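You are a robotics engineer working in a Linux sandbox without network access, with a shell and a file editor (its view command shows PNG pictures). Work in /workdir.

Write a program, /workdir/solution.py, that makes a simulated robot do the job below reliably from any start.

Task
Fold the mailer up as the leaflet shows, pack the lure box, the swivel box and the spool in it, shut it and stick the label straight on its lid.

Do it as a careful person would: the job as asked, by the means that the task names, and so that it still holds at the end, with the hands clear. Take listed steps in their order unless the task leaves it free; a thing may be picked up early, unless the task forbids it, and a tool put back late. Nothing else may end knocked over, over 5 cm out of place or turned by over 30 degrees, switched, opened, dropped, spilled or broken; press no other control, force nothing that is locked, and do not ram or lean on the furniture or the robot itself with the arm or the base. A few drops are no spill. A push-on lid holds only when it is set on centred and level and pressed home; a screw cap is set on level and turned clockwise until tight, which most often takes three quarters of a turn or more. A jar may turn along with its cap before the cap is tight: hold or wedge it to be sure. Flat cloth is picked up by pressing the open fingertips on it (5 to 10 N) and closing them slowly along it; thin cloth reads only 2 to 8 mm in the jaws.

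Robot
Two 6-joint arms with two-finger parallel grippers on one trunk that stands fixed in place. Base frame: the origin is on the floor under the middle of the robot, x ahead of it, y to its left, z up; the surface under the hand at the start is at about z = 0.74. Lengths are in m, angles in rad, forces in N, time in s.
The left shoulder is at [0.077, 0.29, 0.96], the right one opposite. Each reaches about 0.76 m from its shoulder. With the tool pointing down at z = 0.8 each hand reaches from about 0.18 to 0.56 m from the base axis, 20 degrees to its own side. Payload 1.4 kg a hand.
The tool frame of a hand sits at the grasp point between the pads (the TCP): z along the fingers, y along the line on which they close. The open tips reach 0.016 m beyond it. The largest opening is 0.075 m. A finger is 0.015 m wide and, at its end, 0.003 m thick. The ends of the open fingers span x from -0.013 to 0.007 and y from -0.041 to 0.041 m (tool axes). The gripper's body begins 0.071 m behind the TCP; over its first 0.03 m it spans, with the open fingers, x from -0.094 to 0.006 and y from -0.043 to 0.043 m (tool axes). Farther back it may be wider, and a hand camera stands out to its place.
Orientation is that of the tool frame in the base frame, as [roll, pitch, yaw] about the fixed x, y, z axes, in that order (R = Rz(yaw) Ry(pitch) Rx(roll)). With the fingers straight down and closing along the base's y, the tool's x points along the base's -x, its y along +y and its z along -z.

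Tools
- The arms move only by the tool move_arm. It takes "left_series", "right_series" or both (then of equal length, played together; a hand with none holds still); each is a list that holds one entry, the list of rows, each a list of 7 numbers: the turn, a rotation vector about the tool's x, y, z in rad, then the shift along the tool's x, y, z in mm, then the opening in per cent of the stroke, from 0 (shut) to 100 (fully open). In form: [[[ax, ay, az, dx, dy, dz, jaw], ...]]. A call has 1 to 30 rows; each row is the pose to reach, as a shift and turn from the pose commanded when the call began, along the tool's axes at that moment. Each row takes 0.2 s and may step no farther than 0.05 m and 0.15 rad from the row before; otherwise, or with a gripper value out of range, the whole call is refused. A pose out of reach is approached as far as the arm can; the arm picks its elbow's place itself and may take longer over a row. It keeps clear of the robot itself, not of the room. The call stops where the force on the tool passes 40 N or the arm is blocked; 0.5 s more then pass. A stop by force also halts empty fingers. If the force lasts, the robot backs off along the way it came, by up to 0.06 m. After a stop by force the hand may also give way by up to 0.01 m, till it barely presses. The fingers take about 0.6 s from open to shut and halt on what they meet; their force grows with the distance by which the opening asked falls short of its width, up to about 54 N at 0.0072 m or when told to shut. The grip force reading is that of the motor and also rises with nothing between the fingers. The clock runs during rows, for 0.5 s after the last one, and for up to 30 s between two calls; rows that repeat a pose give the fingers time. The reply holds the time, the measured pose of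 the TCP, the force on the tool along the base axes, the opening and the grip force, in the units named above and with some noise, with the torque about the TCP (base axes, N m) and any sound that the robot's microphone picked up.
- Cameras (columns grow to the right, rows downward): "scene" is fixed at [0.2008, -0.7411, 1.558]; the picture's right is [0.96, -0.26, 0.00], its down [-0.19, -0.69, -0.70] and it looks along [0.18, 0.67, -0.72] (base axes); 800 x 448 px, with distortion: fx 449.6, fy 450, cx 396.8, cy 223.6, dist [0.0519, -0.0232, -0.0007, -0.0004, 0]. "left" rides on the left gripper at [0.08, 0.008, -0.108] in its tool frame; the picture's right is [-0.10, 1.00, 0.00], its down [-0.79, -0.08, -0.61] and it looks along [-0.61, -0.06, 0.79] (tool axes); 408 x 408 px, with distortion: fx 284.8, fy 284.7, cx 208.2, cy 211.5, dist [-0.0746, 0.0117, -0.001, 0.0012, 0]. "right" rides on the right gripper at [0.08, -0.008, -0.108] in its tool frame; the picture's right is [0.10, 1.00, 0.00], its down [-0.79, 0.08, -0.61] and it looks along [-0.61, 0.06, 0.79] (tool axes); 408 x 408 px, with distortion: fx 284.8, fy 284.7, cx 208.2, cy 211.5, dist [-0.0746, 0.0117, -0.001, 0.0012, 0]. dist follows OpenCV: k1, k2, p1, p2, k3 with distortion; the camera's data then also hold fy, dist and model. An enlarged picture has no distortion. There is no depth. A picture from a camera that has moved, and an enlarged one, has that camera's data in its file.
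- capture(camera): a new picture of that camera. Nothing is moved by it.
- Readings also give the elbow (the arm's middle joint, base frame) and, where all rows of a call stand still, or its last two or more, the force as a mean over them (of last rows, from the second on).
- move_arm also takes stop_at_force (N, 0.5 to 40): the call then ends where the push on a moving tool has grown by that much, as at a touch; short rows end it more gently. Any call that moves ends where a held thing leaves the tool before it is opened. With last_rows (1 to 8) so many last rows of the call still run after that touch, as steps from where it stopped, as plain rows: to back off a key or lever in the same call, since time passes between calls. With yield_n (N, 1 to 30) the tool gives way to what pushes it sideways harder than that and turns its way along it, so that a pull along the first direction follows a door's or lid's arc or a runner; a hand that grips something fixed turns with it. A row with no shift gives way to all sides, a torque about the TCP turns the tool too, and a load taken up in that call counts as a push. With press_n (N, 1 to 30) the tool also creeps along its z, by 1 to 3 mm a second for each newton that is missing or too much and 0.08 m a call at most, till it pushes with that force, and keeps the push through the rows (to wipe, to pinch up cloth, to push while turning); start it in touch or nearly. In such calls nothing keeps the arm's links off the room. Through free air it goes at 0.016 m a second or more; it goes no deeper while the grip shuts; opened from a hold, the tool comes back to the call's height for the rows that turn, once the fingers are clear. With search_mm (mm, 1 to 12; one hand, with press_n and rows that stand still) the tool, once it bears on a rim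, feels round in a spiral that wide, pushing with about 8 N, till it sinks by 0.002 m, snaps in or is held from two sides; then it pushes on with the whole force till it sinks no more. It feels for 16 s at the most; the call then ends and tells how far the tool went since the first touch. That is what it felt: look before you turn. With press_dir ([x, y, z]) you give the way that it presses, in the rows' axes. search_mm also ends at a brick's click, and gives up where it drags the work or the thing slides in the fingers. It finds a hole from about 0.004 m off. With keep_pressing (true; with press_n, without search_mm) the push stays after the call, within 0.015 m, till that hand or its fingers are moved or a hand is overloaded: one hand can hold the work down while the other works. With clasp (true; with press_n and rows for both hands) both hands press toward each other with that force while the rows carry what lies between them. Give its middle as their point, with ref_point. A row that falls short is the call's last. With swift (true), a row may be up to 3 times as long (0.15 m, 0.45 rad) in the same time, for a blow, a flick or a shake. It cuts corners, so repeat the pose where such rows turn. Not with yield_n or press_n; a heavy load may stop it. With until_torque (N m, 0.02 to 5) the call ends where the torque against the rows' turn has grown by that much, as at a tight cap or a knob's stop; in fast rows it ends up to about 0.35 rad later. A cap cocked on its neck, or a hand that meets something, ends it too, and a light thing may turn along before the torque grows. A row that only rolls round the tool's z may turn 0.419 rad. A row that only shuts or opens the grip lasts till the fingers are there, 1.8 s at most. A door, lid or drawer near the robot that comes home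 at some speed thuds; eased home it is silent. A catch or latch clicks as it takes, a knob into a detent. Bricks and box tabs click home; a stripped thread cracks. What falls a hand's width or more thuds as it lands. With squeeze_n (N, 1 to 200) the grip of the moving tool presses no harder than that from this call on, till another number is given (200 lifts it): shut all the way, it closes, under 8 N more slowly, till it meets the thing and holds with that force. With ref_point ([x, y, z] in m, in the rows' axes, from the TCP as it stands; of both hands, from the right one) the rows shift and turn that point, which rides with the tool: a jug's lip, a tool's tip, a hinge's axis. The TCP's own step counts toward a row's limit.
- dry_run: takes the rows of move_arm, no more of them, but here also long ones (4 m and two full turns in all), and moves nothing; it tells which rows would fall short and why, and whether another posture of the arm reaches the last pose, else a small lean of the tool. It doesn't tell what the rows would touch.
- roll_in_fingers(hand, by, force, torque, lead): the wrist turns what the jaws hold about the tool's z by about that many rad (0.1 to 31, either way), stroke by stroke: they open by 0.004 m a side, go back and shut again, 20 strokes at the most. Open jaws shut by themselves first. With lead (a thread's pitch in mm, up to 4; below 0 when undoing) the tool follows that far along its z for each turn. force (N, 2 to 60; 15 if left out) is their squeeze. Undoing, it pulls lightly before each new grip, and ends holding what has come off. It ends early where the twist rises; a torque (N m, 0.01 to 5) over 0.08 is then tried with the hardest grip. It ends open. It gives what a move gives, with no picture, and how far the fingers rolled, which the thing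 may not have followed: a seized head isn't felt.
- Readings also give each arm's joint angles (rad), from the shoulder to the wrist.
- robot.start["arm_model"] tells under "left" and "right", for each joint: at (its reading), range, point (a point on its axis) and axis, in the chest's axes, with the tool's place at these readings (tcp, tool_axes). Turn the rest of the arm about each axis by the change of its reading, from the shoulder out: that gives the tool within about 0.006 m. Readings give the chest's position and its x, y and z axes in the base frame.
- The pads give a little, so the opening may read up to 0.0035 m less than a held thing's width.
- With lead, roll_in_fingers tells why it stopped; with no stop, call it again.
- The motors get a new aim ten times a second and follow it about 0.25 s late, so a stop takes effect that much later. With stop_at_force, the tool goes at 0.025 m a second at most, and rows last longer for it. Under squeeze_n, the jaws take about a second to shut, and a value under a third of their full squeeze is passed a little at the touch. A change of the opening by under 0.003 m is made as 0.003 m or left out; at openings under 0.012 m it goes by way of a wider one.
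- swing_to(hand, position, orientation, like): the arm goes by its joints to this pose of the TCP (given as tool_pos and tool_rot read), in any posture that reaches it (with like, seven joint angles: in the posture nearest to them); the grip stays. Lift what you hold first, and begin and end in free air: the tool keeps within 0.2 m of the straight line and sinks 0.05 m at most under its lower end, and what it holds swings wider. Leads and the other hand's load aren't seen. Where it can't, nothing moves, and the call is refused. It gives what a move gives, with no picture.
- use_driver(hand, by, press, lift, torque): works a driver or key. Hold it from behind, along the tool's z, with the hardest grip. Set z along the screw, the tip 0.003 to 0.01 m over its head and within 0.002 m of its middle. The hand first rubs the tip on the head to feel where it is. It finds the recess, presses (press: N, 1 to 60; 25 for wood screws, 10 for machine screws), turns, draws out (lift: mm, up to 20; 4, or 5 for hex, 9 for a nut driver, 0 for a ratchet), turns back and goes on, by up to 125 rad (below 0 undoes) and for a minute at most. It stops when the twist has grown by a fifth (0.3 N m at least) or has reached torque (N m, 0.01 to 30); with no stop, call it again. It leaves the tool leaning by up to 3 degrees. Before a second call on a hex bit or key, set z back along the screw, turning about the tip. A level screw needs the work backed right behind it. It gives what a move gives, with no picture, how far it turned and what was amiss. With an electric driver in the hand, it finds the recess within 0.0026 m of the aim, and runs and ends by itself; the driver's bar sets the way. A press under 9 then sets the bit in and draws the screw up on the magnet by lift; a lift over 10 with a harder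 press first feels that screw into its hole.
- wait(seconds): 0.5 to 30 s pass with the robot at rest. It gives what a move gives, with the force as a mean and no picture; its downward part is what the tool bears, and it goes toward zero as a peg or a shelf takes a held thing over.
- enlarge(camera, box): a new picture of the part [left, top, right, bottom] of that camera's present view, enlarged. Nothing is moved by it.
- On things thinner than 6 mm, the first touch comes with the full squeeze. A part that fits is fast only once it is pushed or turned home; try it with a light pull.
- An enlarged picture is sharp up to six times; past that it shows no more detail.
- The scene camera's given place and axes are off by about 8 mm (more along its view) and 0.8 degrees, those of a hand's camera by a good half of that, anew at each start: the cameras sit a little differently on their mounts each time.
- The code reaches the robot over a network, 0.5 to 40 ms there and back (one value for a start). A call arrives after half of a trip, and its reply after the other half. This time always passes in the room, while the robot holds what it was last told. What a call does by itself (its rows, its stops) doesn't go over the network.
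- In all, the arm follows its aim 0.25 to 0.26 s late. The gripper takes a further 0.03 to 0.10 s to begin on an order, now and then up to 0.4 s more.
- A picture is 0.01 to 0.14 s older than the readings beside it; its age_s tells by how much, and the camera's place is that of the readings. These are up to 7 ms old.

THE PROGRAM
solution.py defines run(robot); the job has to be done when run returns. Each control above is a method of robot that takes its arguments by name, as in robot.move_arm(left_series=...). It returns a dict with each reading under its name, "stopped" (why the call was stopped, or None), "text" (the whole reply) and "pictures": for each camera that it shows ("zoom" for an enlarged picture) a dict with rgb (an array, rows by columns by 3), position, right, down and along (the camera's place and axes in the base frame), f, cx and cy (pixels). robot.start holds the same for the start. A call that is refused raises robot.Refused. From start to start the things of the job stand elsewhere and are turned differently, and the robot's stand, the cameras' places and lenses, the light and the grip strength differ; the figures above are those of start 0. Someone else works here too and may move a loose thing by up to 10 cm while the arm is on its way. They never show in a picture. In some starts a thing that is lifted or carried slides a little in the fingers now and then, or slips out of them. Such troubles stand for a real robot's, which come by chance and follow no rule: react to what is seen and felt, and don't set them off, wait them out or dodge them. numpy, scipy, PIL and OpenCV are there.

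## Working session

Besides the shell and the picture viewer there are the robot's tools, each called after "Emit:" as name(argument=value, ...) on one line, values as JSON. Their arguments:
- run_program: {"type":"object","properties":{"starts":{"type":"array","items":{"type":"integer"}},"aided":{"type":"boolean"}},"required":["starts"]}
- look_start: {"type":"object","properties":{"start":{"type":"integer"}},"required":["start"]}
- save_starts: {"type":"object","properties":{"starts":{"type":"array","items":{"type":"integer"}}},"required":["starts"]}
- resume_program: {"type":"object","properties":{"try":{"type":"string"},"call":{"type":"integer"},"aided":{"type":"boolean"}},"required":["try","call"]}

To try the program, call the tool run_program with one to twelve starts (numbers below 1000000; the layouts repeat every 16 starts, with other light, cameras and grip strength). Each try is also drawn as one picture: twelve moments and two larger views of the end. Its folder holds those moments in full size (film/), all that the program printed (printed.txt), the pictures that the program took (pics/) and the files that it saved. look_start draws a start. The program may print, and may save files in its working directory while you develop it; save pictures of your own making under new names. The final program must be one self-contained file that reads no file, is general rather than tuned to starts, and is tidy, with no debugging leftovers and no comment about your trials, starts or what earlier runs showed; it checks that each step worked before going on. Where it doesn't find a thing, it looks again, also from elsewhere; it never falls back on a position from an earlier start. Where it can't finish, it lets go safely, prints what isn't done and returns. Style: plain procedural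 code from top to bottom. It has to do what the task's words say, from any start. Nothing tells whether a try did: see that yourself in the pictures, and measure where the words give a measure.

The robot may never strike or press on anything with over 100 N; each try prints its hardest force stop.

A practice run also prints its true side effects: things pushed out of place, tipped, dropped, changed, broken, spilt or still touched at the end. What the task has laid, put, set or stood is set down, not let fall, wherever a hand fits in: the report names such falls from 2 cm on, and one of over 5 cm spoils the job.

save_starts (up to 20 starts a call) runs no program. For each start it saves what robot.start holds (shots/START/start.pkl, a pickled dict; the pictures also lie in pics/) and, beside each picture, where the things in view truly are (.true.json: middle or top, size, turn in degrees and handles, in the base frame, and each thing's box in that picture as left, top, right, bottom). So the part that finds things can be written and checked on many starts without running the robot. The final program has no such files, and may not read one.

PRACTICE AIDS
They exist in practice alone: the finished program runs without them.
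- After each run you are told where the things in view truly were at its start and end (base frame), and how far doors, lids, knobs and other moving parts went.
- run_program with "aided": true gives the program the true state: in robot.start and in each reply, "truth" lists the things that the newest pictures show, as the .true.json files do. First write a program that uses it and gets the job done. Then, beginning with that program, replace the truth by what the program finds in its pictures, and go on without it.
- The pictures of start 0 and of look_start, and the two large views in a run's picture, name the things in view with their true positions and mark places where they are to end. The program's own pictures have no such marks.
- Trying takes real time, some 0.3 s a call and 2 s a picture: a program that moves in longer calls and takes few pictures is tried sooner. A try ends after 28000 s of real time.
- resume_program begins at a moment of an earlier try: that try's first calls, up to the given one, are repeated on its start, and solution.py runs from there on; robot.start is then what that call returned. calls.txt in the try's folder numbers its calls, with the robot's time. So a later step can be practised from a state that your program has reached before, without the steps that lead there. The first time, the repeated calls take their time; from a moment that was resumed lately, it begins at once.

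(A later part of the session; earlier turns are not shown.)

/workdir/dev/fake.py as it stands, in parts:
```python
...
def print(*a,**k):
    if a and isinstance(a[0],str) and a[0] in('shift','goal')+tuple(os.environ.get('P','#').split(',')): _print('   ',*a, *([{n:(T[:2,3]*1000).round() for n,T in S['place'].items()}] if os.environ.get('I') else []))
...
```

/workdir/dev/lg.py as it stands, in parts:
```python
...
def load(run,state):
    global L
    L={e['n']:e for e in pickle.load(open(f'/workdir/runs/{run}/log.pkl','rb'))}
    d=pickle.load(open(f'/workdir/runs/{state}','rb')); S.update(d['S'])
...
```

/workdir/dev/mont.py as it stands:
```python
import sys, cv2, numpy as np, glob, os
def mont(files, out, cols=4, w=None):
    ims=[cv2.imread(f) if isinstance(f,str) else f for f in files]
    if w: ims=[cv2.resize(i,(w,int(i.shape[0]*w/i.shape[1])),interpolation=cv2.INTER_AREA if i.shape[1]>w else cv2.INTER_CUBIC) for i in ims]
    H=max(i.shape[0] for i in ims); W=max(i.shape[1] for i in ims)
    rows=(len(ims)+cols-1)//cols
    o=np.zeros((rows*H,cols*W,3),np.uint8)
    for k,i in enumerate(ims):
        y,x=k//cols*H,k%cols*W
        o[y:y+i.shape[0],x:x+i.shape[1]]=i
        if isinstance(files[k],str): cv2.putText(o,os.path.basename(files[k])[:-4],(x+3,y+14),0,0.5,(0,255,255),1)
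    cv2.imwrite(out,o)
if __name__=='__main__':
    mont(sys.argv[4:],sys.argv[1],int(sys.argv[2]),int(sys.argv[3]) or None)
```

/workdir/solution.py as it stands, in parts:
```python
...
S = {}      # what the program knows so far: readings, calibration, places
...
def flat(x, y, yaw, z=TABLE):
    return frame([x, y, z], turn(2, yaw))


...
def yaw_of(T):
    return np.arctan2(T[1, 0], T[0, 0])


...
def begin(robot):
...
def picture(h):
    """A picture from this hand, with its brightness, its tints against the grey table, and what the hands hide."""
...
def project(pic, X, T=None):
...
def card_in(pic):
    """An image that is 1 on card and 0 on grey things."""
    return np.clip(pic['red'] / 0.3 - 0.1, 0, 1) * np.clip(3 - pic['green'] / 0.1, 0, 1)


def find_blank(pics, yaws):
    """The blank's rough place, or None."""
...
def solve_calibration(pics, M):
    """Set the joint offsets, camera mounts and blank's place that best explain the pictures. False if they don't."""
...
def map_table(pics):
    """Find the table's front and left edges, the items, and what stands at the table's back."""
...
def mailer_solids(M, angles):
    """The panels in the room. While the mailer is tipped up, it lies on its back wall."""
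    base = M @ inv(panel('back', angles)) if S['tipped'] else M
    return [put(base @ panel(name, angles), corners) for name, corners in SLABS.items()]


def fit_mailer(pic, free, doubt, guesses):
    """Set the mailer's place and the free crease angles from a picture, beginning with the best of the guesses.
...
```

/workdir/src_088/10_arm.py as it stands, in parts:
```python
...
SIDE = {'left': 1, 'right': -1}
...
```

```bash
cd /workdir; cat src/60_fold.py
```

```text
# ---------------------------------------------------------------- folding the mailer up

# Holding the front wall: how far to the side, the hand's tilt, and how far up the wall.
DEEP, SHALLOW, PINCH_PRESS = (45, 33, 41), (28, 20, 52), 13
# Rolling a side over: on_side's figures from row to row.
ROLL = [(0, 13, 5, 73, 26, 0, 14, 15, 0), (4, 32, 12, 73, 26, 0, 16, 18, 0), (9, 60, 13, 73, 26, 0, 16, 26, 0),
        (12, 75, 14, 50, 0, 0, 12, 30, -4), (16, 91, 15, 50, 0, 0, 8, 33, -4), (22, 91, 45, 48, 0, 62, 0, 33, -4),
        (27, 91, 75, 48, 0, 62, 0, 30, -3), (31, 91, 100, 48, 0, 60, 0, 30, -2), (37, 91, 135, 48, 0, 47, 0, 30, -2),
        (43, 91, 165, 50, 0, 27, 0, 30, -2), (45, 90, 173, 50, 0, 21, 0, 30, -1.5)]


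def lead(slope):
    """The angle at which a hand takes the front wall when that slopes by this angle."""
    return slope + ramp(slope, (30, 18), (55, 0))


def fork(h, slope, floor, radius, off, opening):
    """The pose with the outer fingertip `off` mm from the front wall, which slopes by one angle, the floor by the other."""
    x, tilt, _ = S['pinch'][h]
    foot = swing([x, 47.5, 1.5], -EY, floor, 95)
    return at(h, swing(foot, -EY, slope, radius, off), 90, 90 - lead(slope), 90, tilt, 0.375 * opening)


def wall_pinch(h, angle):
    """The pose at which the hand that has taken the front wall holds it at this angle."""
    x, tilt, radius = S['pinch'][h]
    T = at(h, swing([x, -47.5, 1.5], -EY, angle, radius), 90, 90 - angle, 90, tilt)
    return S['held'][h] @ inv(S['box']) @ T


def behind_lid(h, angle, out=0, up=0):
    """The pose with the shut fingers behind the lid as it rises. They reach in past its wing."""
    yaw, dip, roll, radius, off = ramp(angle, (12, 20, 44, 10, 137, -15), (21, 19, 31, 15, 135, -15), (30, 11, 22, 28, 134, -13),
                                       (40, 4, 19, 42, 130, -12), (50, -4, 16, 58, 126, -11), (60, -12, 12, 78, 122, -10),
                                       (70, -18, 7, 88, 117, -9), (80, -20, 1, 90, 113, -7), (100, -24, -5, 90, 110, -6))
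    yaw, dip, roll = np.radians([yaw, dip + out * dip / 240, roll])
    z = mirror(h, [-np.cos(dip) * np.cos(yaw), np.cos(dip) * np.sin(yaw), -np.sin(dip)])
    across = -SIDE[h] * unit(np.cross(UP, z))
    R = np.c_[across, np.cross(z, across), z] @ turn(2, -SIDE[h] * roll)
    p = [61 + out, 47.5 + radius + (126 - radius) * min(out / 50, 1), off + up]
    return on('back', {'back': angle}, S['box'] @ frame(mirror(h, p) / 1000, R))


def behind_back_ear(h, angle, wall, off=0):
    heading, lean, gap = ramp(angle, (0, 164, 52, -9), (40, 163, 48, -6), (80, 160, 42, -4), (125, 150, 32, -3))
    wall += 11 * np.cos(np.radians(angle))
    rise, inward = swing(0, EY, wall, 1), swing(0, EY, wall, 0, 1)
    return at(h, swing(np.array([89.8, 47.5, 1.5]) + 24 * rise, EX, angle, 31, gap + off, inward), heading, lean, -90)


def before_front_ear(h, angle, wall, off=-5, nearer=0):
    rise, inward = swing(0, -EY, wall, 1), swing(0, -EY, wall, 0, 1)
    hinge = np.array([89.8, -47.5, 1.5]) + (44 - nearer) * rise
    return at(h, swing(hinge, EX, angle, 29 - nearer, off, inward), 90, 90 - wall, 90, 38)


def on_side(h, outer, inner, radius, depth, width, lean, tilt, off):
    """The pose with the inner finger, `depth` from its tip, on the inner wall's outside, `radius` from its crease."""
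    apex = swing(swing([93.2, -0.3 * depth, 1.5], EX, outer, 73.2), EX, outer + inner / 2, 6.7)
    T = at(h, swing(apex, EX, outer + inner, radius, off), 180, lean, -90, -tilt, width / 2 + 0.23 * depth)
    return backed(T, -depth)


def on_back_wall():
    return at('right', [42, 102, 2], 173, 41)


def at_front_edge(angle, beyond=0, lean=10):
    """The pose with the near fingertip at the blank's front edge, as that rises about the back wall's foot."""
    return at('left', swing([34, 47.5, 0], -EY, angle, 168 + beyond), 90, ramp(angle, (20, lean), (65, 30)), 90, finger=37.5)


def lift_front_edge(lean):
    """A finger bears on the blank's front edge, low down, and carries it up by friction."""
    h, beyond = 'left', at_front_edge(0, 9, lean)
    travel(h, raised(beyond, 45), jaw=100)
    go(h, raised(beyond, 8), rest=1)
    go(h, raised(beyond, -5), step=0.003, rest=1)
    felt, press = (miss(h)[2] - 5) * UP, 3 * (past_edge(S['box']) > 0)
    go(h, raised(beyond, felt[2]), push=-press * UP)
    go(h, raised(at_front_edge(0, 0, lean), felt[2]), step=0.002, push=along(h, 6 * EY - press * UP), rest=2)
    felt = along(h, felt + miss(h)[1] * EY) / 1000
    print('  bears', lean, miss(h), felt*1000)
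    angles = np.r_[0, 1, 3, 6, np.arange(10, 81, 5)]
    follow(h, [shifted(at_front_edge(a, 0, lean), felt) for a in angles],
           [swing(0, -EY, a, -ramp(a, (20, 6), (50, 3.6)), ramp(a, (0, -press), (1, 0), (14, 1.9))) for a in angles])
    print('  top', miss(h))
    follow(h, [at_front_edge(a) for a in range(74, 30, -5)] + [shifted(at_front_edge(32, 18), along(h, [0.02, 0, 0.02]))],
           [0, 0, 0])


def tip_up_front():
    """Bend the flat blank at the back wall's foot, so that the front wall stays up in the air."""
    for _ in range(3):
        slide_to(S['station'])
        mark('slid')
        travel('right', raised(on_back_wall(), 40), jaw=0)
        hold('right', on_back_wall())
        pressed = S['box']
        for lean in (2, 10, 10, 2, 10, 10):
            lift_front_edge(lean)
            S['tipped'], S['angles'] = True, {'back': 20}
            if look('left', 'back')[0] > 20:
                return
            if np.abs(put(pressed, OUTLINE) - put(S['box'], OUTLINE)).max() > 0.025:
                break
        S['tipped'], S['angles'] = False, {}
        travel('left', aside('left'))
        stand_aside('right')
        look('right', doubt=2)
    raise Failed('the front edge could not be lifted')


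def take_front_wall(h, slope, floor=0, pinch=DEEP):
    """Fork the front wall's edge and shut the fingers on it."""
    S['pinch'][h] = pinch
    below, opening = (-22, 80) if floor else (-20, 55)
    ready = fork(h, slope, floor, 94, below - 2, opening)
    travel(h, raised(ready, 45), jaw=opening)
    go(h, ready, step=0.012, rest=1)
    go(h, fork(h, slope, floor, pinch[2], below, opening), step=0.012, rest=1)
    openings = [j for j in (65, 50, 35, 22, 0, 0, 0, 0) if j < opening]
    follow(h, [fork(h, slope, floor, pinch[2], ramp(j, (0, -1), (35, -14), (opening, below)), j) for j in openings], jaw=openings)
    need(S['reply'][h + '_grip_width'] > 0.0008, 'the fingers missed the front wall')
    S['wall'], S['held'][h] = lead(slope), S['box']


def turn_front_wall(h, angle):
    angles = np.linspace(S['wall'], angle, int(abs(angle - S['wall']) / 4) + 3)[1:]
    follow(h, [wall_pinch(h, t) for t in angles], [0, 0, -PINCH_PRESS])
    S['wall'] = S['angles']['front'] = angle


def release_front_wall(h):
    follow(h, [S['aim'][h]] * 5, [[0, 0, -4], [0, 0, 0]], jaw=[0, 0, 20, 35, 45])
    clear = backed(S['aim'][h], 96 - S['pinch'][h][2])
    go(h, clear, shifted(clear, along(h, [0.02, -0.02, 0.02])), step=0.015)
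    travel(h, aside(h))


def hand_over(h, pinch=DEEP):
    """This hand takes the front wall from the other one."""
    take_front_wall(h, S['wall'], 0, pinch)
    turn_front_wall(h, S['wall'])
    release_front_wall(OTHER[h])


def shift_mailer(h, poses, yaws=(-102, -92, -82), cost=lambda M: 0):
    """This hand, which holds the front wall, slides the mailer to where there is most room for these poses."""
    grasp, here = inv(S['box']) @ S['aim'][h], put(S['box'], SLABS['floor'])
    poses = poses + [(h, S['aim'][h], 0), (h, backed(S['aim'][h], 55), 45)]
    card = card_points(S['angles'])

    def effort(M):
        halfway = (put(M, card) + put(S['box'], card)) / 2
        way = np.linalg.norm(put(M, SLABS['floor']) - here, axis=1).max()
        return 5 * way + tightness(clearance(halfway).min() + 0.008) + cost(M)

    goal = best_place(poses, S['angles'], yaws, cost=effort)
    print('shift', h, goal[:2, 3] * 1000, np.degrees(yaw_of(goal)), 'ease', round(1000 * ease(poses)), round(1000 * ease([(k, goal @ inv(S['box']) @ T, j) for k, T, j in poses])))
    if np.abs(put(goal, SLABS['floor']) - here).max() > 0.008:
        go(h, S['aim'][h], push=-2 * UP, rest=1)
        follow(h, [M @ grasp for M in line(S['box'], goal, 0.01, 0.05)])
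        S['held'][h], S['box'] = goal @ inv(S['box']) @ S['held'][h], goal
        turn_front_wall(h, S['wall'])


def fold_back_ear(h, wall):
    y = 47.5 + min(22 / np.tan(np.radians(wall)), 50)
    travel(h, at(h, [166, y - 22, 62], 160, 50, -90), jaw=0)
    go(h, at(h, [156, y, 6], 164, 52, -90), step=0.015, rest=1)
    go(h, at(h, [122, y, 6], 164, 52, -90), step=0.008)
    angles = np.arange(0, 126, 7)
    inward = swing(0, EY, wall, 0, 1)
    follow(h, [behind_back_ear(h, e, wall) for e in angles], [swing(0, EX, e, 0, ramp(e, (0, 0.5), (20, 3.4)), inward) for e in angles])
    see('back ear top', h)
    follow(h, [behind_back_ear(h, e, wall, -5) for e in range(114, 50, -12)], [0, 0, 0])
    go(h, backed(S['aim'][h], 60))


def fold_front_ear(h, wall, nearer):
    T = before_front_ear(h, 0, wall, -16, nearer)
    travel(h, raised(backed(S['aim'][h], 30), 30), backed(T, 70), jaw=0)
    go(h, T, step=0.012)
    angles = np.arange(0, 176, 8)
    inward = swing(0, -EY, wall, 0, 1)
    follow(h, [before_front_ear(h, e, wall, -5, nearer) for e in angles],
           [swing(0, EX, e, 0, ramp(e, (0, 0.5), (20, 3.7)), inward) for e in angles])
    see('front ear top', h)
    follow(h, [before_front_ear(h, e, wall, -10, nearer) for e in range(165, 70, -12)], [0, 0, 0])
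    go(h, raised(backed(S['aim'][h], 40), 40))


def rock(h, start, end):
    """Tip the mailer, held by its front wall, so that the flap on its far side comes off the table."""
    pivot = S['held'][h] @ frame(mirror(h, [0.0932, 0, 0]))
    held = inv(pivot) @ wall_pinch(h, S['wall'])
    follow(h, [pivot @ frame(R=turn(1, -SIDE[h] * np.radians(a))) @ held for a in np.linspace(start, end, 6)[1:]],
           [0, 0, -1 if end else -PINCH_PRESS], rest=2)


def roll_side(h):
    """Raise the side flap and roll its inner wall over the ears."""
    T = on_side(h, *ramp(0, *ROLL))
    before = shifted(T, along(h, 0.018 * EX))
    travel(h, raised(before, 60), jaw=0)
    rock(OTHER[h], 0, 7)
    go(h, before, step=0.015, rest=1)
    go(h, T, step=0.004, push=along(h, -2 * EX), rest=2)
    rock(OTHER[h], 7, 0); see('scooped')
    path = [ramp(t, *ROLL) for t in range(1, 46)]
    forces = [swing(0, EX, p[0] + p[1], -ramp(t, (5, 2), (12, 0)), ramp(t, (0, 1.3), (16, 1.5), (19, 3.5), (39, 3.5), (45, 1)))
              for t, p in enumerate(path, 1)]
    follow(h, [on_side(h, *p) for p in path], forces, [p[4] / 0.75 for p in path], rest=0)


def squeeze_side(h, clicks):
    """Squeeze the rolled walls together and drag the inner one down until its tab clicks into the floor.
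    False if the walls are not between the fingers."""
    T = on_side(h, 90, 180, 50, 0, 9.7, 0, 30, -1.5)
    for squeeze in (9, 9, 6, 12):
        go(h, T, jaw=0, push=np.zeros(3), rest=4)
        rolled = 0.007 < S['reply'][h + '_grip_width'] < 0.0105
        if not rolled:
            break
        go(h, T, rest=3, squeeze_n=squeeze)
        play({h: [T] * 7}, push={h: -np.linspace(6, 20, 6)[:, None] * UP})
        see('dragged', h); print(S['clicks'] - clicks, miss(h), S['reply'][h + '_grip_force'])
        move(h, raised(T, -8), push=np.zeros(3))
        if S['clicks'] > clicks:
            break
        go(h, S['aim'][h], jaw=22, rest=3, squeeze_n=200)
        go(h, T)
    go(h, S['aim'][h], jaw=40, rest=3, squeeze_n=200)
    go(h, raised(backed(S['aim'][h], 45), 38))
    return rolled


def raise_back_wall(h, start):
    """Lift the wing, reach under it and swing the lid up, with the back wall, until the ears lock in the side walls."""
    start = min(start, 66)
    T, lift = behind_lid(h, start, 70, -5), ramp(start, (22, 42), (45, 12), (60, 0))
    travel(h, raised(backed(T, 60), 60), jaw=0)
    go(h, backed(T, 40), T, behind_lid(h, start, 52, lift), behind_lid(h, start, 22, lift / 4), behind_lid(h, start - 1), step=0.012)
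    see('under', h); print(miss(h))
    angles = np.r_[np.arange(start, 58, 4), np.arange(max(start, 60), 99, 2)]
    follow(h, [behind_lid(h, t) for t in angles],
           [swing(0, EY, t, 0, ramp(t, (start, 1), (start + 8, 2.6), (76, 2.6), (86, 6))) for t in angles])
    see('back top'); print(miss(h))
    go(h, behind_lid(h, 86), push=np.zeros(3))
    travel(h, at(h, [175, 58, 125], 178, 62, -75))


def front_ear_shade(h):
    """How much darker than the floor the last picture is where the folded front ear is to stand."""
    pic, ear = S['picture'], ('front ear', -SIDE[h])
    patches = [(np.eye(4), block((20, 70), (15, 40), (3,))), (panel(ear, {**S['angles'], ear: 90}), block((98, 124), (-98, -62), (0,)))]
    floor, card = [sample(pic['light'], project(pic, put(S['box'] @ T, mirror(h, studded(X))))) for T, X in patches]
    return np.median(floor) - np.median(card)


def fold_ears(h):
    back, front = ('back ear', -SIDE[h]), ('front ear', -SIDE[h])
    nearer = along(h, [0.02, -0.03, 0])
    wall, = look(h, 'back', offset=nearer)
    bare, todo = front_ear_shade(h), [back, front]
    for attempt in range(3):
        if back in todo:
            fold_back_ear(h, wall)
            S['angles'][back] = 65
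        if front in todo:
            fold_front_ear(h, S['wall'], 3 * attempt)
            S['angles'][front] = 90
        wall, ear = look(h, 'back', back, offset=nearer)
        print('  shade', round(bare, 2), round(front_ear_shade(h), 2))
        todo = [back] * int(ear < 45) + [front] * int(front_ear_shade(h) < bare + 0.17)
        if not todo:
            return
    raise Failed('an ear does not stay folded')


def fold_side(h):
    s, clicks = -SIDE[h], S['clicks']
    for _ in range(3):
        roll_side(h)
        if squeeze_side(h, clicks):
            break
        look(h, 'back')
    else:
        raise Failed('a side did not fold flat')
    top = at(h, [89.5, 0, 77], 150, 18)
    for force in (10, 15, 20):
        if S['clicks'] == clicks:
            travel(h, raised(top, 30), jaw=0)
            hold(h, top, force)
            see('pressed', h); print(S['clicks'] - clicks, miss(h))
            let_go(h, 35)
    need(S['clicks'] > clicks, 'a side wall did not click home')
    S['angles'].update({('outer', s): 90, ('top', s): 83, ('inner', s): 97})


def fold_up():
    tip_up_front()
    mark('V')
    take_front_wall('left', S['angles']['back'], S['angles']['back'])
    stand_aside('right')
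    go('left', wall_pinch('left', S['wall']), push=-6 * UP, step=0.008, rest=1)
    S['tipped'], S['angles']['back'] = False, 30
    turn_front_wall('left', 82)
    mark('P')
    shift_mailer('left', ear_poses('right') + taking_poses('right'))
    fold_ears('right')
    hand_over('right')
    shift_mailer('right', ear_poses('left') + side_poses('left') + taking_poses('left'))
    mark('H1')
    fold_ears('left')
    turn_front_wall('right', 90)
    mark('E2')
    fold_side('left')
    look('left', 'back')
    hand_over('left')
    shift_mailer('left', side_poses('right') + back_poses())
    look('right', 'back')
    mark('H2')
    fold_side('right')
    wall, = look('right', 'back')
    for _ in range(3):
        raise_back_wall('right', wall)
        S['angles'].update({'back': 88, ('wing', 1): 20, ('back ear', -1): 90, ('back ear', 1): 90})
        wall, _ = look('right', 'back', ('wing', 1))
        if wall > 83:
            travel('right', aside('right'), parked('right'))
            mark('B')
            shift_mailer('left', packing_poses(), (-76, -66, -56), packing_cost)
            release_front_wall('left')
            return
    raise Failed('the back wall does not stand')
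```

```bash
cd /workdir; cat > dev/off.py <<'EOF'
import json,glob,sys,os
import numpy as np, cv2
src=open(os.environ.get('SOL','/workdir/solution.py')).read()
exec(src)
from PIL import Image
class Fake:
    class Refused(Exception): pass
    def __init__(s): s.next=None
    def capture(s,camera):
        d=json.load(open(s.next+'.json')); d['rgb']=np.array(Image.open(s.next+'.png').convert('RGB'))
        for k in ('position','right','down','along'): d[k]=np.array(d[k])
        return {'pictures':{camera:d}}
def setup():
    r=Fake()
    r.start={'left_tool_pos':[0.25,0.33,0.97],'left_tool_rot':[-3.131,0,3.136],'right_tool_pos':[0.25,-0.33,0.97],'right_tool_rot':[-3.131,0,3.136],'left_grip_width':0.075,'right_grip_width':0.075}
    begin(r); return r
def pic_of(path):
    S['robot'].next=path[:-4] if path.endswith('.png') else path
    return picture('left' if 'left' in path else 'right')
def recal(run):
    r=setup()
    fs=sorted(glob.glob(f'/workdir/runs/{run}/pics/*.png'))
    fs=[f for f in fs if not os.path.basename(f).startswith('000')]
    overview=[pic_of(f) for f in fs[:10]]
    M=find_blank(overview,np.radians(np.arange(0,360,5)))
    pics=[pic_of(f) for f in fs[10:24]]
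    print('cal',solve_calibration(overview+pics,M))
    map_table(overview)
    return fs
EOF
cat > /tmp/t1.py <<'EOF'
exec(open('/workdir/dev/off.py').read())
fs=recal('088_start112')
print([os.path.basename(f) for f in fs])
print(S['grey'],S['offset'])
ang={'back':88,('wing',1):20,('back ear',-1):90,('back ear',1):90,'front':90}
for s in(-1,1): ang.update({('outer',s):90,('top',s):83,('inner',s):97,('front ear',s):90})
ims=[]
for f in fs[-3:]:
    pic=pic_of(f)
    S['box']=flat(0.479,0.032,np.radians(-55)); S['angles']=dict(ang)
    ims.append(np.uint8(255*np.dstack([card_in(pic)]*3)))
    ok=fit_mailer(pic,(),1.5,({},)); print(ok,S['box'][:2,3],np.degrees(yaw_of(S['box'])))
    im=pic['rgb'][...,::-1].copy()
    for X in mailer_solids(S['box'],S['angles']):
        cv2.polylines(im,[cv2.convexHull(np.int32(project(pic,X)))],True,(0,255,0),1)
    ims.append(im)
cv2.imwrite('/tmp/m.png',np.vstack([np.hstack(ims[0::2]),np.hstack(ims[1::2])]))
EOF
python3 /tmp/t1.py
```

```text
cal True
['004_left.png', '006_left.png', '009_left.png', '011_left.png', '013_left.png', '016_right.png', '018_right.png', '021_right.png', '023_right.png', '025_right.png', '028_left.png', '030_left.png', '033_left.png', '035_left.png', '038_left.png', '041_left.png', '045_right.png', '047_right.png', '050_right.png', '052_right.png', '055_right.png', '058_right.png', '060_right.png', '066_left.png', '079_left.png', '082_left.png', '096_left.png', '099_right.png', '111_right.png', '126_left.png', '136_left.png', '149_right.png', '164_right.png', '176_left.png', '191_left.png', '213_left.png', '224_right.png', '240_right.png', '248_right.png', '258_left.png', '260_left.png', '262_left.png']
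{'left': array([151., 154., 154.]), 'right': array([154., 151., 150.])} {'left': array([ 0.00487954, -0.00732298,  0.02161324, -0.01403247, -0.01914959,
        0.02237352]), 'right': array([-0.02713529,  0.00608853,  0.00774131,  0.03114814, -0.02993872,
        0.04666422])}
True [0.47094332 0.02213026] -56.28427873901139
True [0.47358636 0.0252831 ] -55.95443012853026
True [0.47216661 0.02274411] -57.07813084683796
```

View /tmp/m.png

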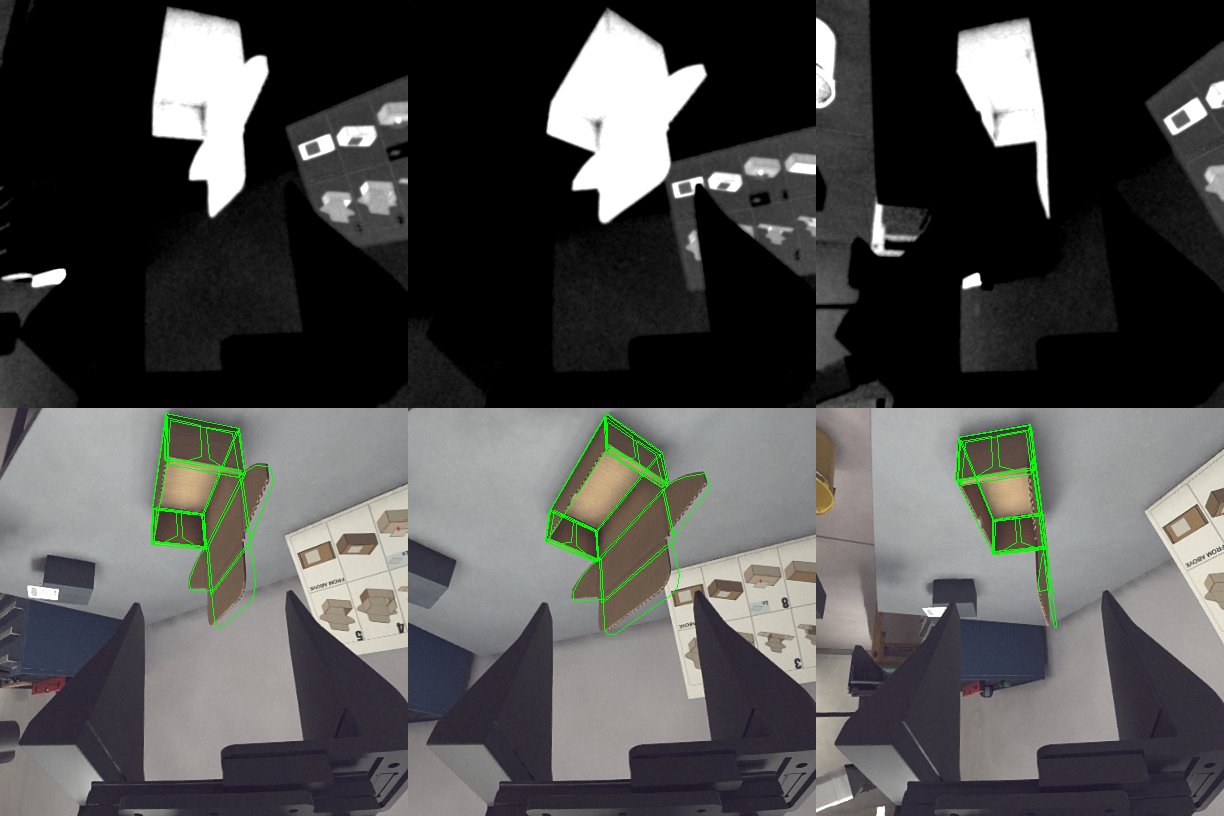

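```bash
cd /workdir; cat > /tmp/t1.py <<'EOF'
exec(open('/workdir/dev/off.py').read())
import time
fs=recal('088_start112')
_fs=fit_shape
def fit_shape(*a,**k):
    r=_fs(*a,**k); S['share']=r[1]; return r
ang={'back':88,('wing',1):20,('back ear',-1):90,('back ear',1):90,'front':90}
for s in(-1,1): ang.update({('outer',s):90,('top',s):83,('inner',s):97,('front ear',s):90})
pic=pic_of(fs[-4])
for back in (84,86,88,92):
  for free in ((),('back',),('back','lid'),('back','lid',('wing',1),('wing',-1))):
    out=[]
    for f in fs[-3:]:
        pic=pic_of(f)
        S['box']=flat(0.479,0.032,np.radians(-55)); S['angles']=dict(ang,back=back)
        t=time.time();ok=fit_mailer(pic,free,1.5,({},)); out.append(f"{S['share']:.2f} {S['box'][0,3]*1000:.0f},{S['box'][1,3]*1000:.0f},{np.degrees(yaw_of(S['box'])):.1f} "+','.join(f"{S['angles'].get(k,0):.0f}" for k in free))
    print(back,len(free),' | '.join(out),round(time.time()-t,1))
EOF
python3 /tmp/t1.py; cat src/70_shut.py
```

```text
cal True
84 0 0.42 479,32,-55.0  | 0.63 479,32,-55.0  | 0.52 479,32,-55.0  0.2
84 1 0.92 471,22,-55.9 91 | 0.96 474,26,-56.1 92 | 0.99 472,23,-56.5 91 0.3
84 2 0.98 471,22,-55.9 88,5 | 0.99 474,25,-55.7 89,5 | 0.97 472,23,-57.0 88,4 0.3
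84 4 0.98 471,22,-55.9 88,6,20,0 | 0.99 474,25,-55.8 88,6,20,1 | 0.98 472,23,-56.9 88,4,21,-3 0.4
86 0 0.70 471,22,-56.0  | 0.64 479,32,-55.0  | 0.71 472,22,-56.3  0.2
86 1 0.92 471,22,-55.9 91 | 0.96 474,26,-56.1 92 | 0.99 472,23,-56.5 91 0.3
86 2 0.98 471,22,-55.9 88,6 | 0.99 474,25,-55.7 89,5 | 0.99 472,23,-56.6 90,1 0.3
86 4 0.98 471,22,-55.9 88,6,20,0 | 0.99 474,25,-55.8 88,6,20,1 | 0.98 472,23,-57.0 88,4,21,-3 0.4
88 0 0.73 471,22,-56.3  | 0.70 474,25,-56.0  | 0.79 472,23,-57.1  0.2
88 1 0.92 471,22,-55.9 91 | 0.95 474,26,-56.2 92 | 0.81 472,23,-56.8 90 0.3
88 2 0.98 471,22,-55.9 88,5 | 0.99 474,25,-55.7 89,5 | 0.97 472,23,-57.0 88,4 0.3
88 4 0.98 471,22,-55.9 88,6,20,0 | 0.99 474,25,-55.8 88,6,19,1 | 0.98 472,23,-57.0 88,4,21,-4 0.4
92 0 0.91 471,23,-56.4  | 0.96 474,25,-56.1  | 0.91 473,23,-55.7  0.2
92 1 0.92 471,22,-55.9 91 | 0.95 474,26,-56.2 92 | 0.99 472,23,-56.4 91 0.3
92 2 0.98 471,22,-55.9 88,5 | 0.99 474,25,-55.7 89,5 | 0.99 472,23,-56.6 90,2 0.3
92 4 0.98 471,22,-55.9 88,6,20,0 | 0.99 474,25,-55.8 89,5,19,0 | 0.99 472,23,-56.6 90,2,20,0 0.4


# ---------------------------------------------------------------- shutting the mailer

# Folding a wing: the front fingertip's place (x, y) and the opening, from row to row.
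WING = [(0, 126, 60, 0), (3, 126, 48, 0), (6, 123, 32, 0), (9, 114, 17, 17), (12, 100, 6, 45), (15, 85, 2, 52),
        (18, 70, 4, 48), (21, 56, 12, 39), (24, 46, 22, 28), (27, 39, 31, 19), (29, 37, 34, 16)]


def on_wing(h, x, y, width):
    return at(h, [x, y + width / 2, 120], 180, 62)


def fold_wing(h):
    """Sweep the wing round and squeeze it flat against the lid, so that it springs back to a right angle."""
    T = on_wing(h, 126, 64, 0)
    travel(h, shifted(T, along(h, [0.05, 0, 0.01])), jaw=0)
    go(h, T)
    for first in (0, 12):
        rows = np.r_[first:30, 29, 29, 27:11:-2]
        path = [ramp(t, *WING) for t in rows]
        forces = [swing(0, EX, np.degrees(np.arctan2(50 - y, x - 82)), 0, ramp(t, (2, 0), (5, 3), (19, 3), (26, 0)), -EY)
                  for t, (x, y, _) in zip(range(first, 30), path)]
        follow(h, [on_wing(h, *p) for p in path], forces + [np.zeros(3)], [p[2] / 0.75 for p in path], rest=0)
        go(h, on_wing(h, 112, 0, 54), jaw=72)
        see('wing', h); print(miss(h), S['reply'][h+'_grip_width'])


def tuck_pinch(h, angle):
    return on('tuck', {'back': 90, 'lid': angle / 12, 'tuck': angle}, at(h, [45, 246, 1.5], 225, 90, -90))


def on_side_wall():
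    return at('right', [89, -30, 78], 120, 55, -90)


def bend_tuck(h):
    """Pinch the tuck flap and bend it forward."""
    T = tuck_pinch(h, 0)
    travel(h, backed(T, 65), jaw=50)
    go(h, T, rest=1)
    go(h, T, jaw=0, rest=3)
    see('pinched', h); print(miss(h), S['reply'][h+'_grip_width'])
    top = max(t for t in range(60, 84, 2) if t == 60 or room(h, tuck_pinch(h, t)) > 0.06)
    follow(h, [tuck_pinch(h, t) for t in np.linspace(0, top, 17)], np.linspace([0, 0, 0], [0, 1.5, 0], 4))
    see('tuck', h); snap('tuck'); print(top, miss(h))
    follow(h, [tuck_pinch(h, t) for t in np.linspace(top, 42, 6)], [0, 0, 0])
    go(h, S['aim'][h], jaw=40, rest=3)
    go(h, backed(S['aim'][h], 70))


def astride(h, lid, tuck, lean):
    """The pose and the opening (mm) with the near fingertip on the tuck flap and the far one on or behind the lid."""
    angles = {'back': 90, 'lid': lid, 'tuck': tuck}
    near = 1000 * put(panel('tuck', angles), [0.015, 0.2124 + ramp(lid, (20, 0.044), (55, 0.04)), -0.001])
    face, across = panel('lid', angles), swing(0, EY, lean, 1)
    width = max((1000 * face[:3, 3] - near) @ face[:3, 2] / (across @ face[:3, 2]), ramp(tuck, (75, 70), (112, 35)))
    return at(h, near + across * width / 2, 90, lean, 90, 25), width


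def on_lid(h, lid, lean, width, radius):
    """The pose with the far fingertip on the lid, `radius` from its hinge."""
    spot = 1000 * put(panel('lid', {'back': 90, 'lid': lid}), [0.015, 0.1205 + radius / 1000, -0.001])
    return at(h, spot - swing(0, EY, lean, width / 2), 90, lean, 90, 25)


def tuck_in(h, lid, tuck):
    """Curl the tuck flap under the lid, lower it behind the front wall, and push the lid down after it."""
    held = min(lid, 36)
    knots = [(0, lid, tuck - 8, 10, 0, 0), (2, lid + 1, tuck, 10, 0, 0), (6, max(lid, 8), max(tuck + 8, 55), 10, 0.6, 3),
             (10, max(lid - 6, 7), max(tuck + 18, 75), 10, 2.4, 6), (15, max(held, 7), 100, 10, 2.4, 5.5),
             (19, max(held, 10), 121, 12, 1.2, 4.7), (25, 40, 124, 19, 0.1, 4.8), (30, 62, 124, 26, -0.2, 5.5)]
    path = [ramp(t, *knots) for t in range(31)]
    poses, widths = zip(*[astride(h, *p[:3]) for p in path])
    travel(h, raised(poses[0], 40), jaw=widths[0] / 0.75)
    go(h, poses[0])
    follow(h, poses, [[0, p[3], -p[4]] for p in path], np.array(widths) / 0.75, rest=0)
    see('in'); print(miss(h), S['reply'][h+'_grip_width'])
    pull = 0.2
    for _ in range(3):
        if miss(h)[1] > -2:
            pull = min(pull + min((miss(h)[1] + 5) / 8, 1.3), 3.2)
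            follow(h, poses[-1:] * 3, [0, -pull, -5.5])
            see('pulled'); print(pull, miss(h))
    # The near finger stays on the tuck flap till the lid is so level that the far one no longer slides down it.
    knots = [(0, 62, 26, widths[-1], pull, 5.5), (4, 72, 12, 44, pull, 9), (6, 74, 10, 44, pull, 9), (10, 84, 0, 47, 0.5 + pull / 2, 10),
             (12, 84, 0, 48, 0.5 + pull / 2, 10), (15, 88, 0, 75, pull / 2, 11), (17, 93, 4, 75, 0, 12)]
    path = [ramp(t, *knots) for t in range(1, 20)]
    follow(h, [on_lid(h, *p[:3], 48) for p in path], [[0, -p[3], -p[4]] for p in path], [p[2] / 0.75 for p in path], rest=0)
    see('down'); print(miss(h))
    let_go(h, 50)


def press_lid(h):
    angles = np.arange(53, 94, 4)
    travel(h, raised(on_lid(h, 50, 16, 75, 62), 40), jaw=100)
    go(h, on_lid(h, 50, 16, 75, 62), step=0.012)
    follow(h, [on_lid(h, a, 16, 75, 62) for a in angles], [-ramp(a, (53, 2), (62, 7), (92, 12)) * UP for a in angles], 100, rest=2)
    see('down'); snap('down'); print(miss(h))
    let_go(h, 50)


def shutting_poses():
    h = 'left'
    poses = [backed(tuck_pinch(h, 0), 65), tuck_pinch(h, 0), tuck_pinch(h, 75), raised(astride(h, 6, 25, 10)[0], 40),
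             astride(h, 10, 120, 12)[0], on_lid(h, 92, 8, 75, 46)]
    T = label_pinch(S['box'] @ LABEL_SPOT, 14, 40)
    return [(h, P, 80) for P in poses] + [('right', P, 20) for P in (T, raised(T, 80), backed(T, 40), on_side_wall())]


def fold_wings():
    for h, holder, pinch in (('right', 'left', DEEP), ('left', 'right', SHALLOW)):
        wing = ('wing', -SIDE[h])
        look(holder, doubt=1.5)
        take_front_wall(holder, 90, 0, pinch)
        turn_front_wall(holder, 90)
        shift_mailer(holder, [(h, on_wing(h, *p), 50) for p in ((176, 64, 0), (100, 6, 45), (37, 34, 16), (70, 4, 48))]
                     + [(h, fork(h, 90, 0, 96, -21, 55), 55)], (-96, -84, -72))
        look(h, 'back')
        for _ in range(3):
            fold_wing(h)
            look(h, 'back', guesses=({wing: 92}, {wing: 10}))
            if S['angles'][wing] == 92:
                break
        else:
            raise Failed('a wing does not stay folded')
        travel(h, aside(h))
        if holder == 'right':
            mark('W')
            shift_mailer(holder, shutting_poses(), (-80, -68, -56))
        release_front_wall(holder)


def prebend_tuck():
    """One hand holds the mailer down while the other gives the tuck flap its first bend."""
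    S['angles'].update(back=90, lid=2, tuck=0)
    look('right', 'lid', doubt=1.5)
    travel('right', raised(backed(on_side_wall(), 30), 25), jaw=0)
    hold('right', on_side_wall(), 12)
    see('held'); print(miss('right'))
    for _ in range(3):
        look('left', 'lid', 'tuck')
        if S['angles']['tuck'] > 22:
            stand_aside('right')
            return
        bend_tuck('left')
        S['angles'].update(lid=6, tuck=33)
    raise Failed('the tuck flap does not stay bent')


def shut_lid():
    h = 'left'
    states = [dict(lid=lid, tuck=tuck) for lid, tuck in ((6, 35), (25, 70), (50, 56), (55, 110), (72, 98), (90, 90))]
    for _ in range(4):
        lid, tuck = look(h, 'lid', 'tuck', doubt=1.5, guesses=states)
        if lid > 84:
            S['angles'].update(lid=90, tuck=90)
            return
        if lid > 44 and lid + tuck > 145:
            press_lid(h)
        else:
            need(lid < 42, 'the tuck flap lies outside the front wall')
            tuck_in(h, lid, tuck)
    raise Failed('the lid is not shut')
```

```bash
cd /workdir; python3 dev/mont.py /tmp/m.png 3 520 $(ls runs/088_start118/pics/*.png | tail -6); tail -60 runs/088_start118/calls.txt | tr '\n' ';'; ls runs/088_start118/film
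```

```text
127 233.1 s move_arm;128 235.0 s move_arm;129 236.4 s move_arm;130 241.1 s move_arm;131 242.9 s move_arm;132 248.0 s move_arm;133 250.3 s move_arm;134 251.7 s move_arm;135 254.0 s move_arm;136 254.0 s capture;137 256.7 s move_arm;138 258.2 s move_arm;139 259.9 s move_arm;140 262.0 s move_arm;141 263.3 s move_arm;142 265.4 s move_arm;143 267.4 s move_arm;144 271.1 s move_arm;145 274.4 s move_arm;146 274.4 s capture;147 277.8 s move_arm;148 279.5 s move_arm;149 281.1 s move_arm;150 285.4 s move_arm;151 287.3 s move_arm;152 288.6 s move_arm;153 293.3 s move_arm;154 295.0 s move_arm;155 300.2 s move_arm;156 302.5 s move_arm;157 303.8 s move_arm;158 305.9 s move_arm;159 305.9 s capture;160 309.4 s move_arm;161 311.1 s move_arm;162 312.6 s move_arm;163 313.3 s swing_to;164 314.0 s swing_to;165 315.3 s move_arm;166 316.2 s move_arm;167 320.8 s move_arm;168 322.7 s move_arm;169 324.0 s move_arm;170 327.1 s move_arm;171 327.1 s capture;172 330.6 s move_arm;173 332.3 s move_arm;174 333.8 s move_arm;175 338.3 s move_arm;176 340.3 s move_arm;177 341.6 s move_arm;178 344.7 s move_arm;179 344.7 s capture;180 345.9 s move_arm;181 347.4 s move_arm;182 348.9 s move_arm;183 351.7 s move_arm;184 353.4 s move_arm;185 354.9 s move_arm;186 359.4 s move_arm;00_0s.png
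01_17s.png
02_43s.png
03_64s.png
04_89s.png
05_116s.png
06_137s.png
07_177s.png
08_209s.png
09_248s.png
10_309s.png
11_359s.png
```

View /tmp/m.png

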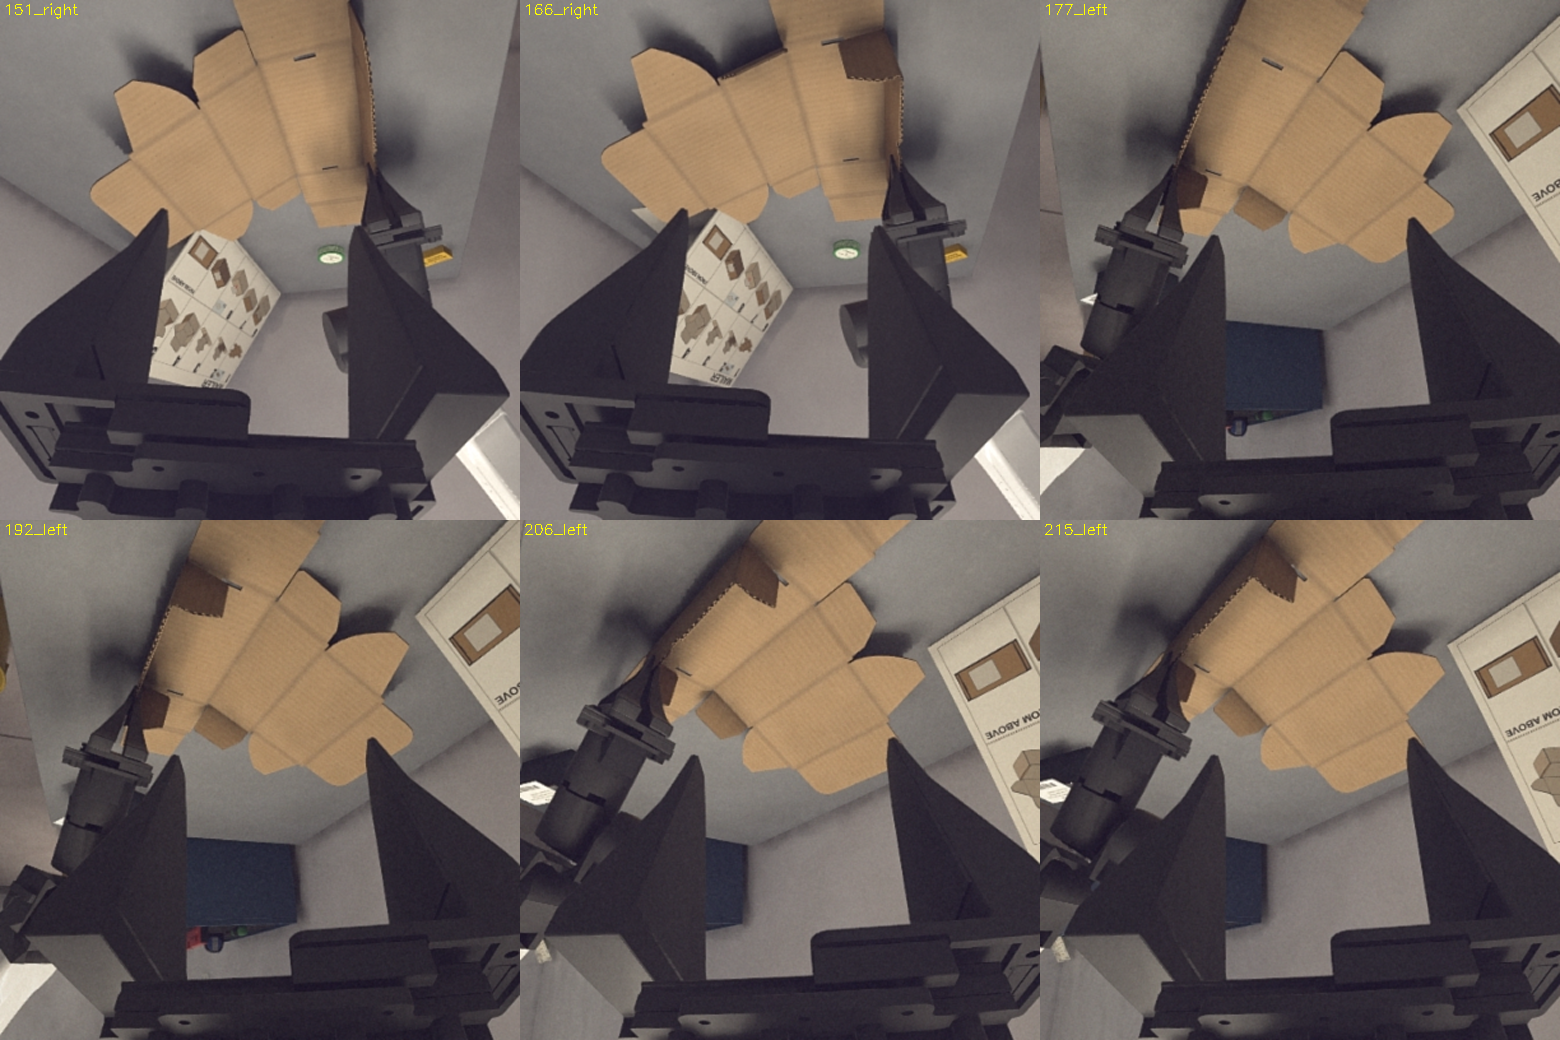

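```bash
cd /workdir; cat > /tmp/t2.py <<'EOF'
exec(open('/workdir/dev/off.py').read())
fs=recal('088_start118')
_fs=fit_shape
def fit_shape(*a,**k):
    r=_fs(*a,**k); S['share']=r[1]; return r
ims=[]
print([os.path.basename(f) for f in fs[24:]])
for f in fs[-6:]:
    pic=pic_of(f)
    h=pic['camera']; s=-SIDE[h]
    best=None
    ang={'front':82,'back':25}
    if h=='left': ang.update({('back ear',1):65,('front ear',1):90})
    for yaw in (-100,-90,-80,-70):
      for x in (0.4,0.45):
       for y in (-0.1,-0.03,0.04):
        S['box']=flat(x,y,np.radians(yaw)); S['angles']=dict(ang)
        fit_mailer(pic,('back',('back ear',s)),2.5,({},))
        if best is None or S['share']>best[0]: best=(S['share'],S['box'],dict(S['angles']))
    _,S['box'],S['angles']=best
    print(os.path.basename(f),round(best[0],2),S['box'][:2,3].round(3),np.degrees(yaw_of(S['box'])).round(1),{k:round(v) for k,v in S['angles'].items()})
    im=cv2.resize(pic['rgb'][...,::-1].copy(),None,fx=2,fy=2,interpolation=cv2.INTER_CUBIC)
    for X in mailer_solids(S['box'],S['angles']):
        cv2.polylines(im,[cv2.convexHull(np.int32(2*project(pic,X)+0.5))],True,(0,255,0),1)
    ims.append(im[:480,60:700])
cv2.imwrite('/tmp/m.png',np.vstack([np.hstack(ims[:3]),np.hstack(ims[3:])]))
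EOF
python3 /tmp/t2.py; python3 dev/mont.py /tmp/m2.png 2 800 runs/088_start118/film/{08*,09*,10*,11*}
```

```text
cal True
['067_left.png', '081_left.png', '083_left.png', '097_left.png', '100_right.png', '112_right.png', '127_left.png', '138_left.png', '151_right.png', '166_right.png', '177_left.png', '192_left.png', '206_left.png', '215_left.png']
151_right.png 0.91 [0.469 0.062] -95.1 {'front': 82, 'back': 29, ('back ear', 1): 1}
166_right.png 0.78 [0.468 0.056] -95.8 {'front': 82, 'back': 20, ('back ear', 1): 42}
177_left.png 0.85 [0.47  0.056] -97.4 {'front': 82, 'back': 22, ('back ear', 1): 65, ('front ear', 1): 90, ('back ear', -1): -41}
192_left.png 0.84 [0.475 0.057] -98.0 {'front': 82, 'back': 25, ('back ear', 1): 65, ('front ear', 1): 90, ('back ear', -1): -4}
206_left.png 0.64 [ 0.4  -0.03] -90.0 {'front': 82, 'back': 25, ('back ear', 1): 65, ('front ear', 1): 90}
215_left.png 0.64 [0.4  0.04] -90.0 {'front': 82, 'back': 25, ('back ear', 1): 65, ('front ear', 1): 90}
```

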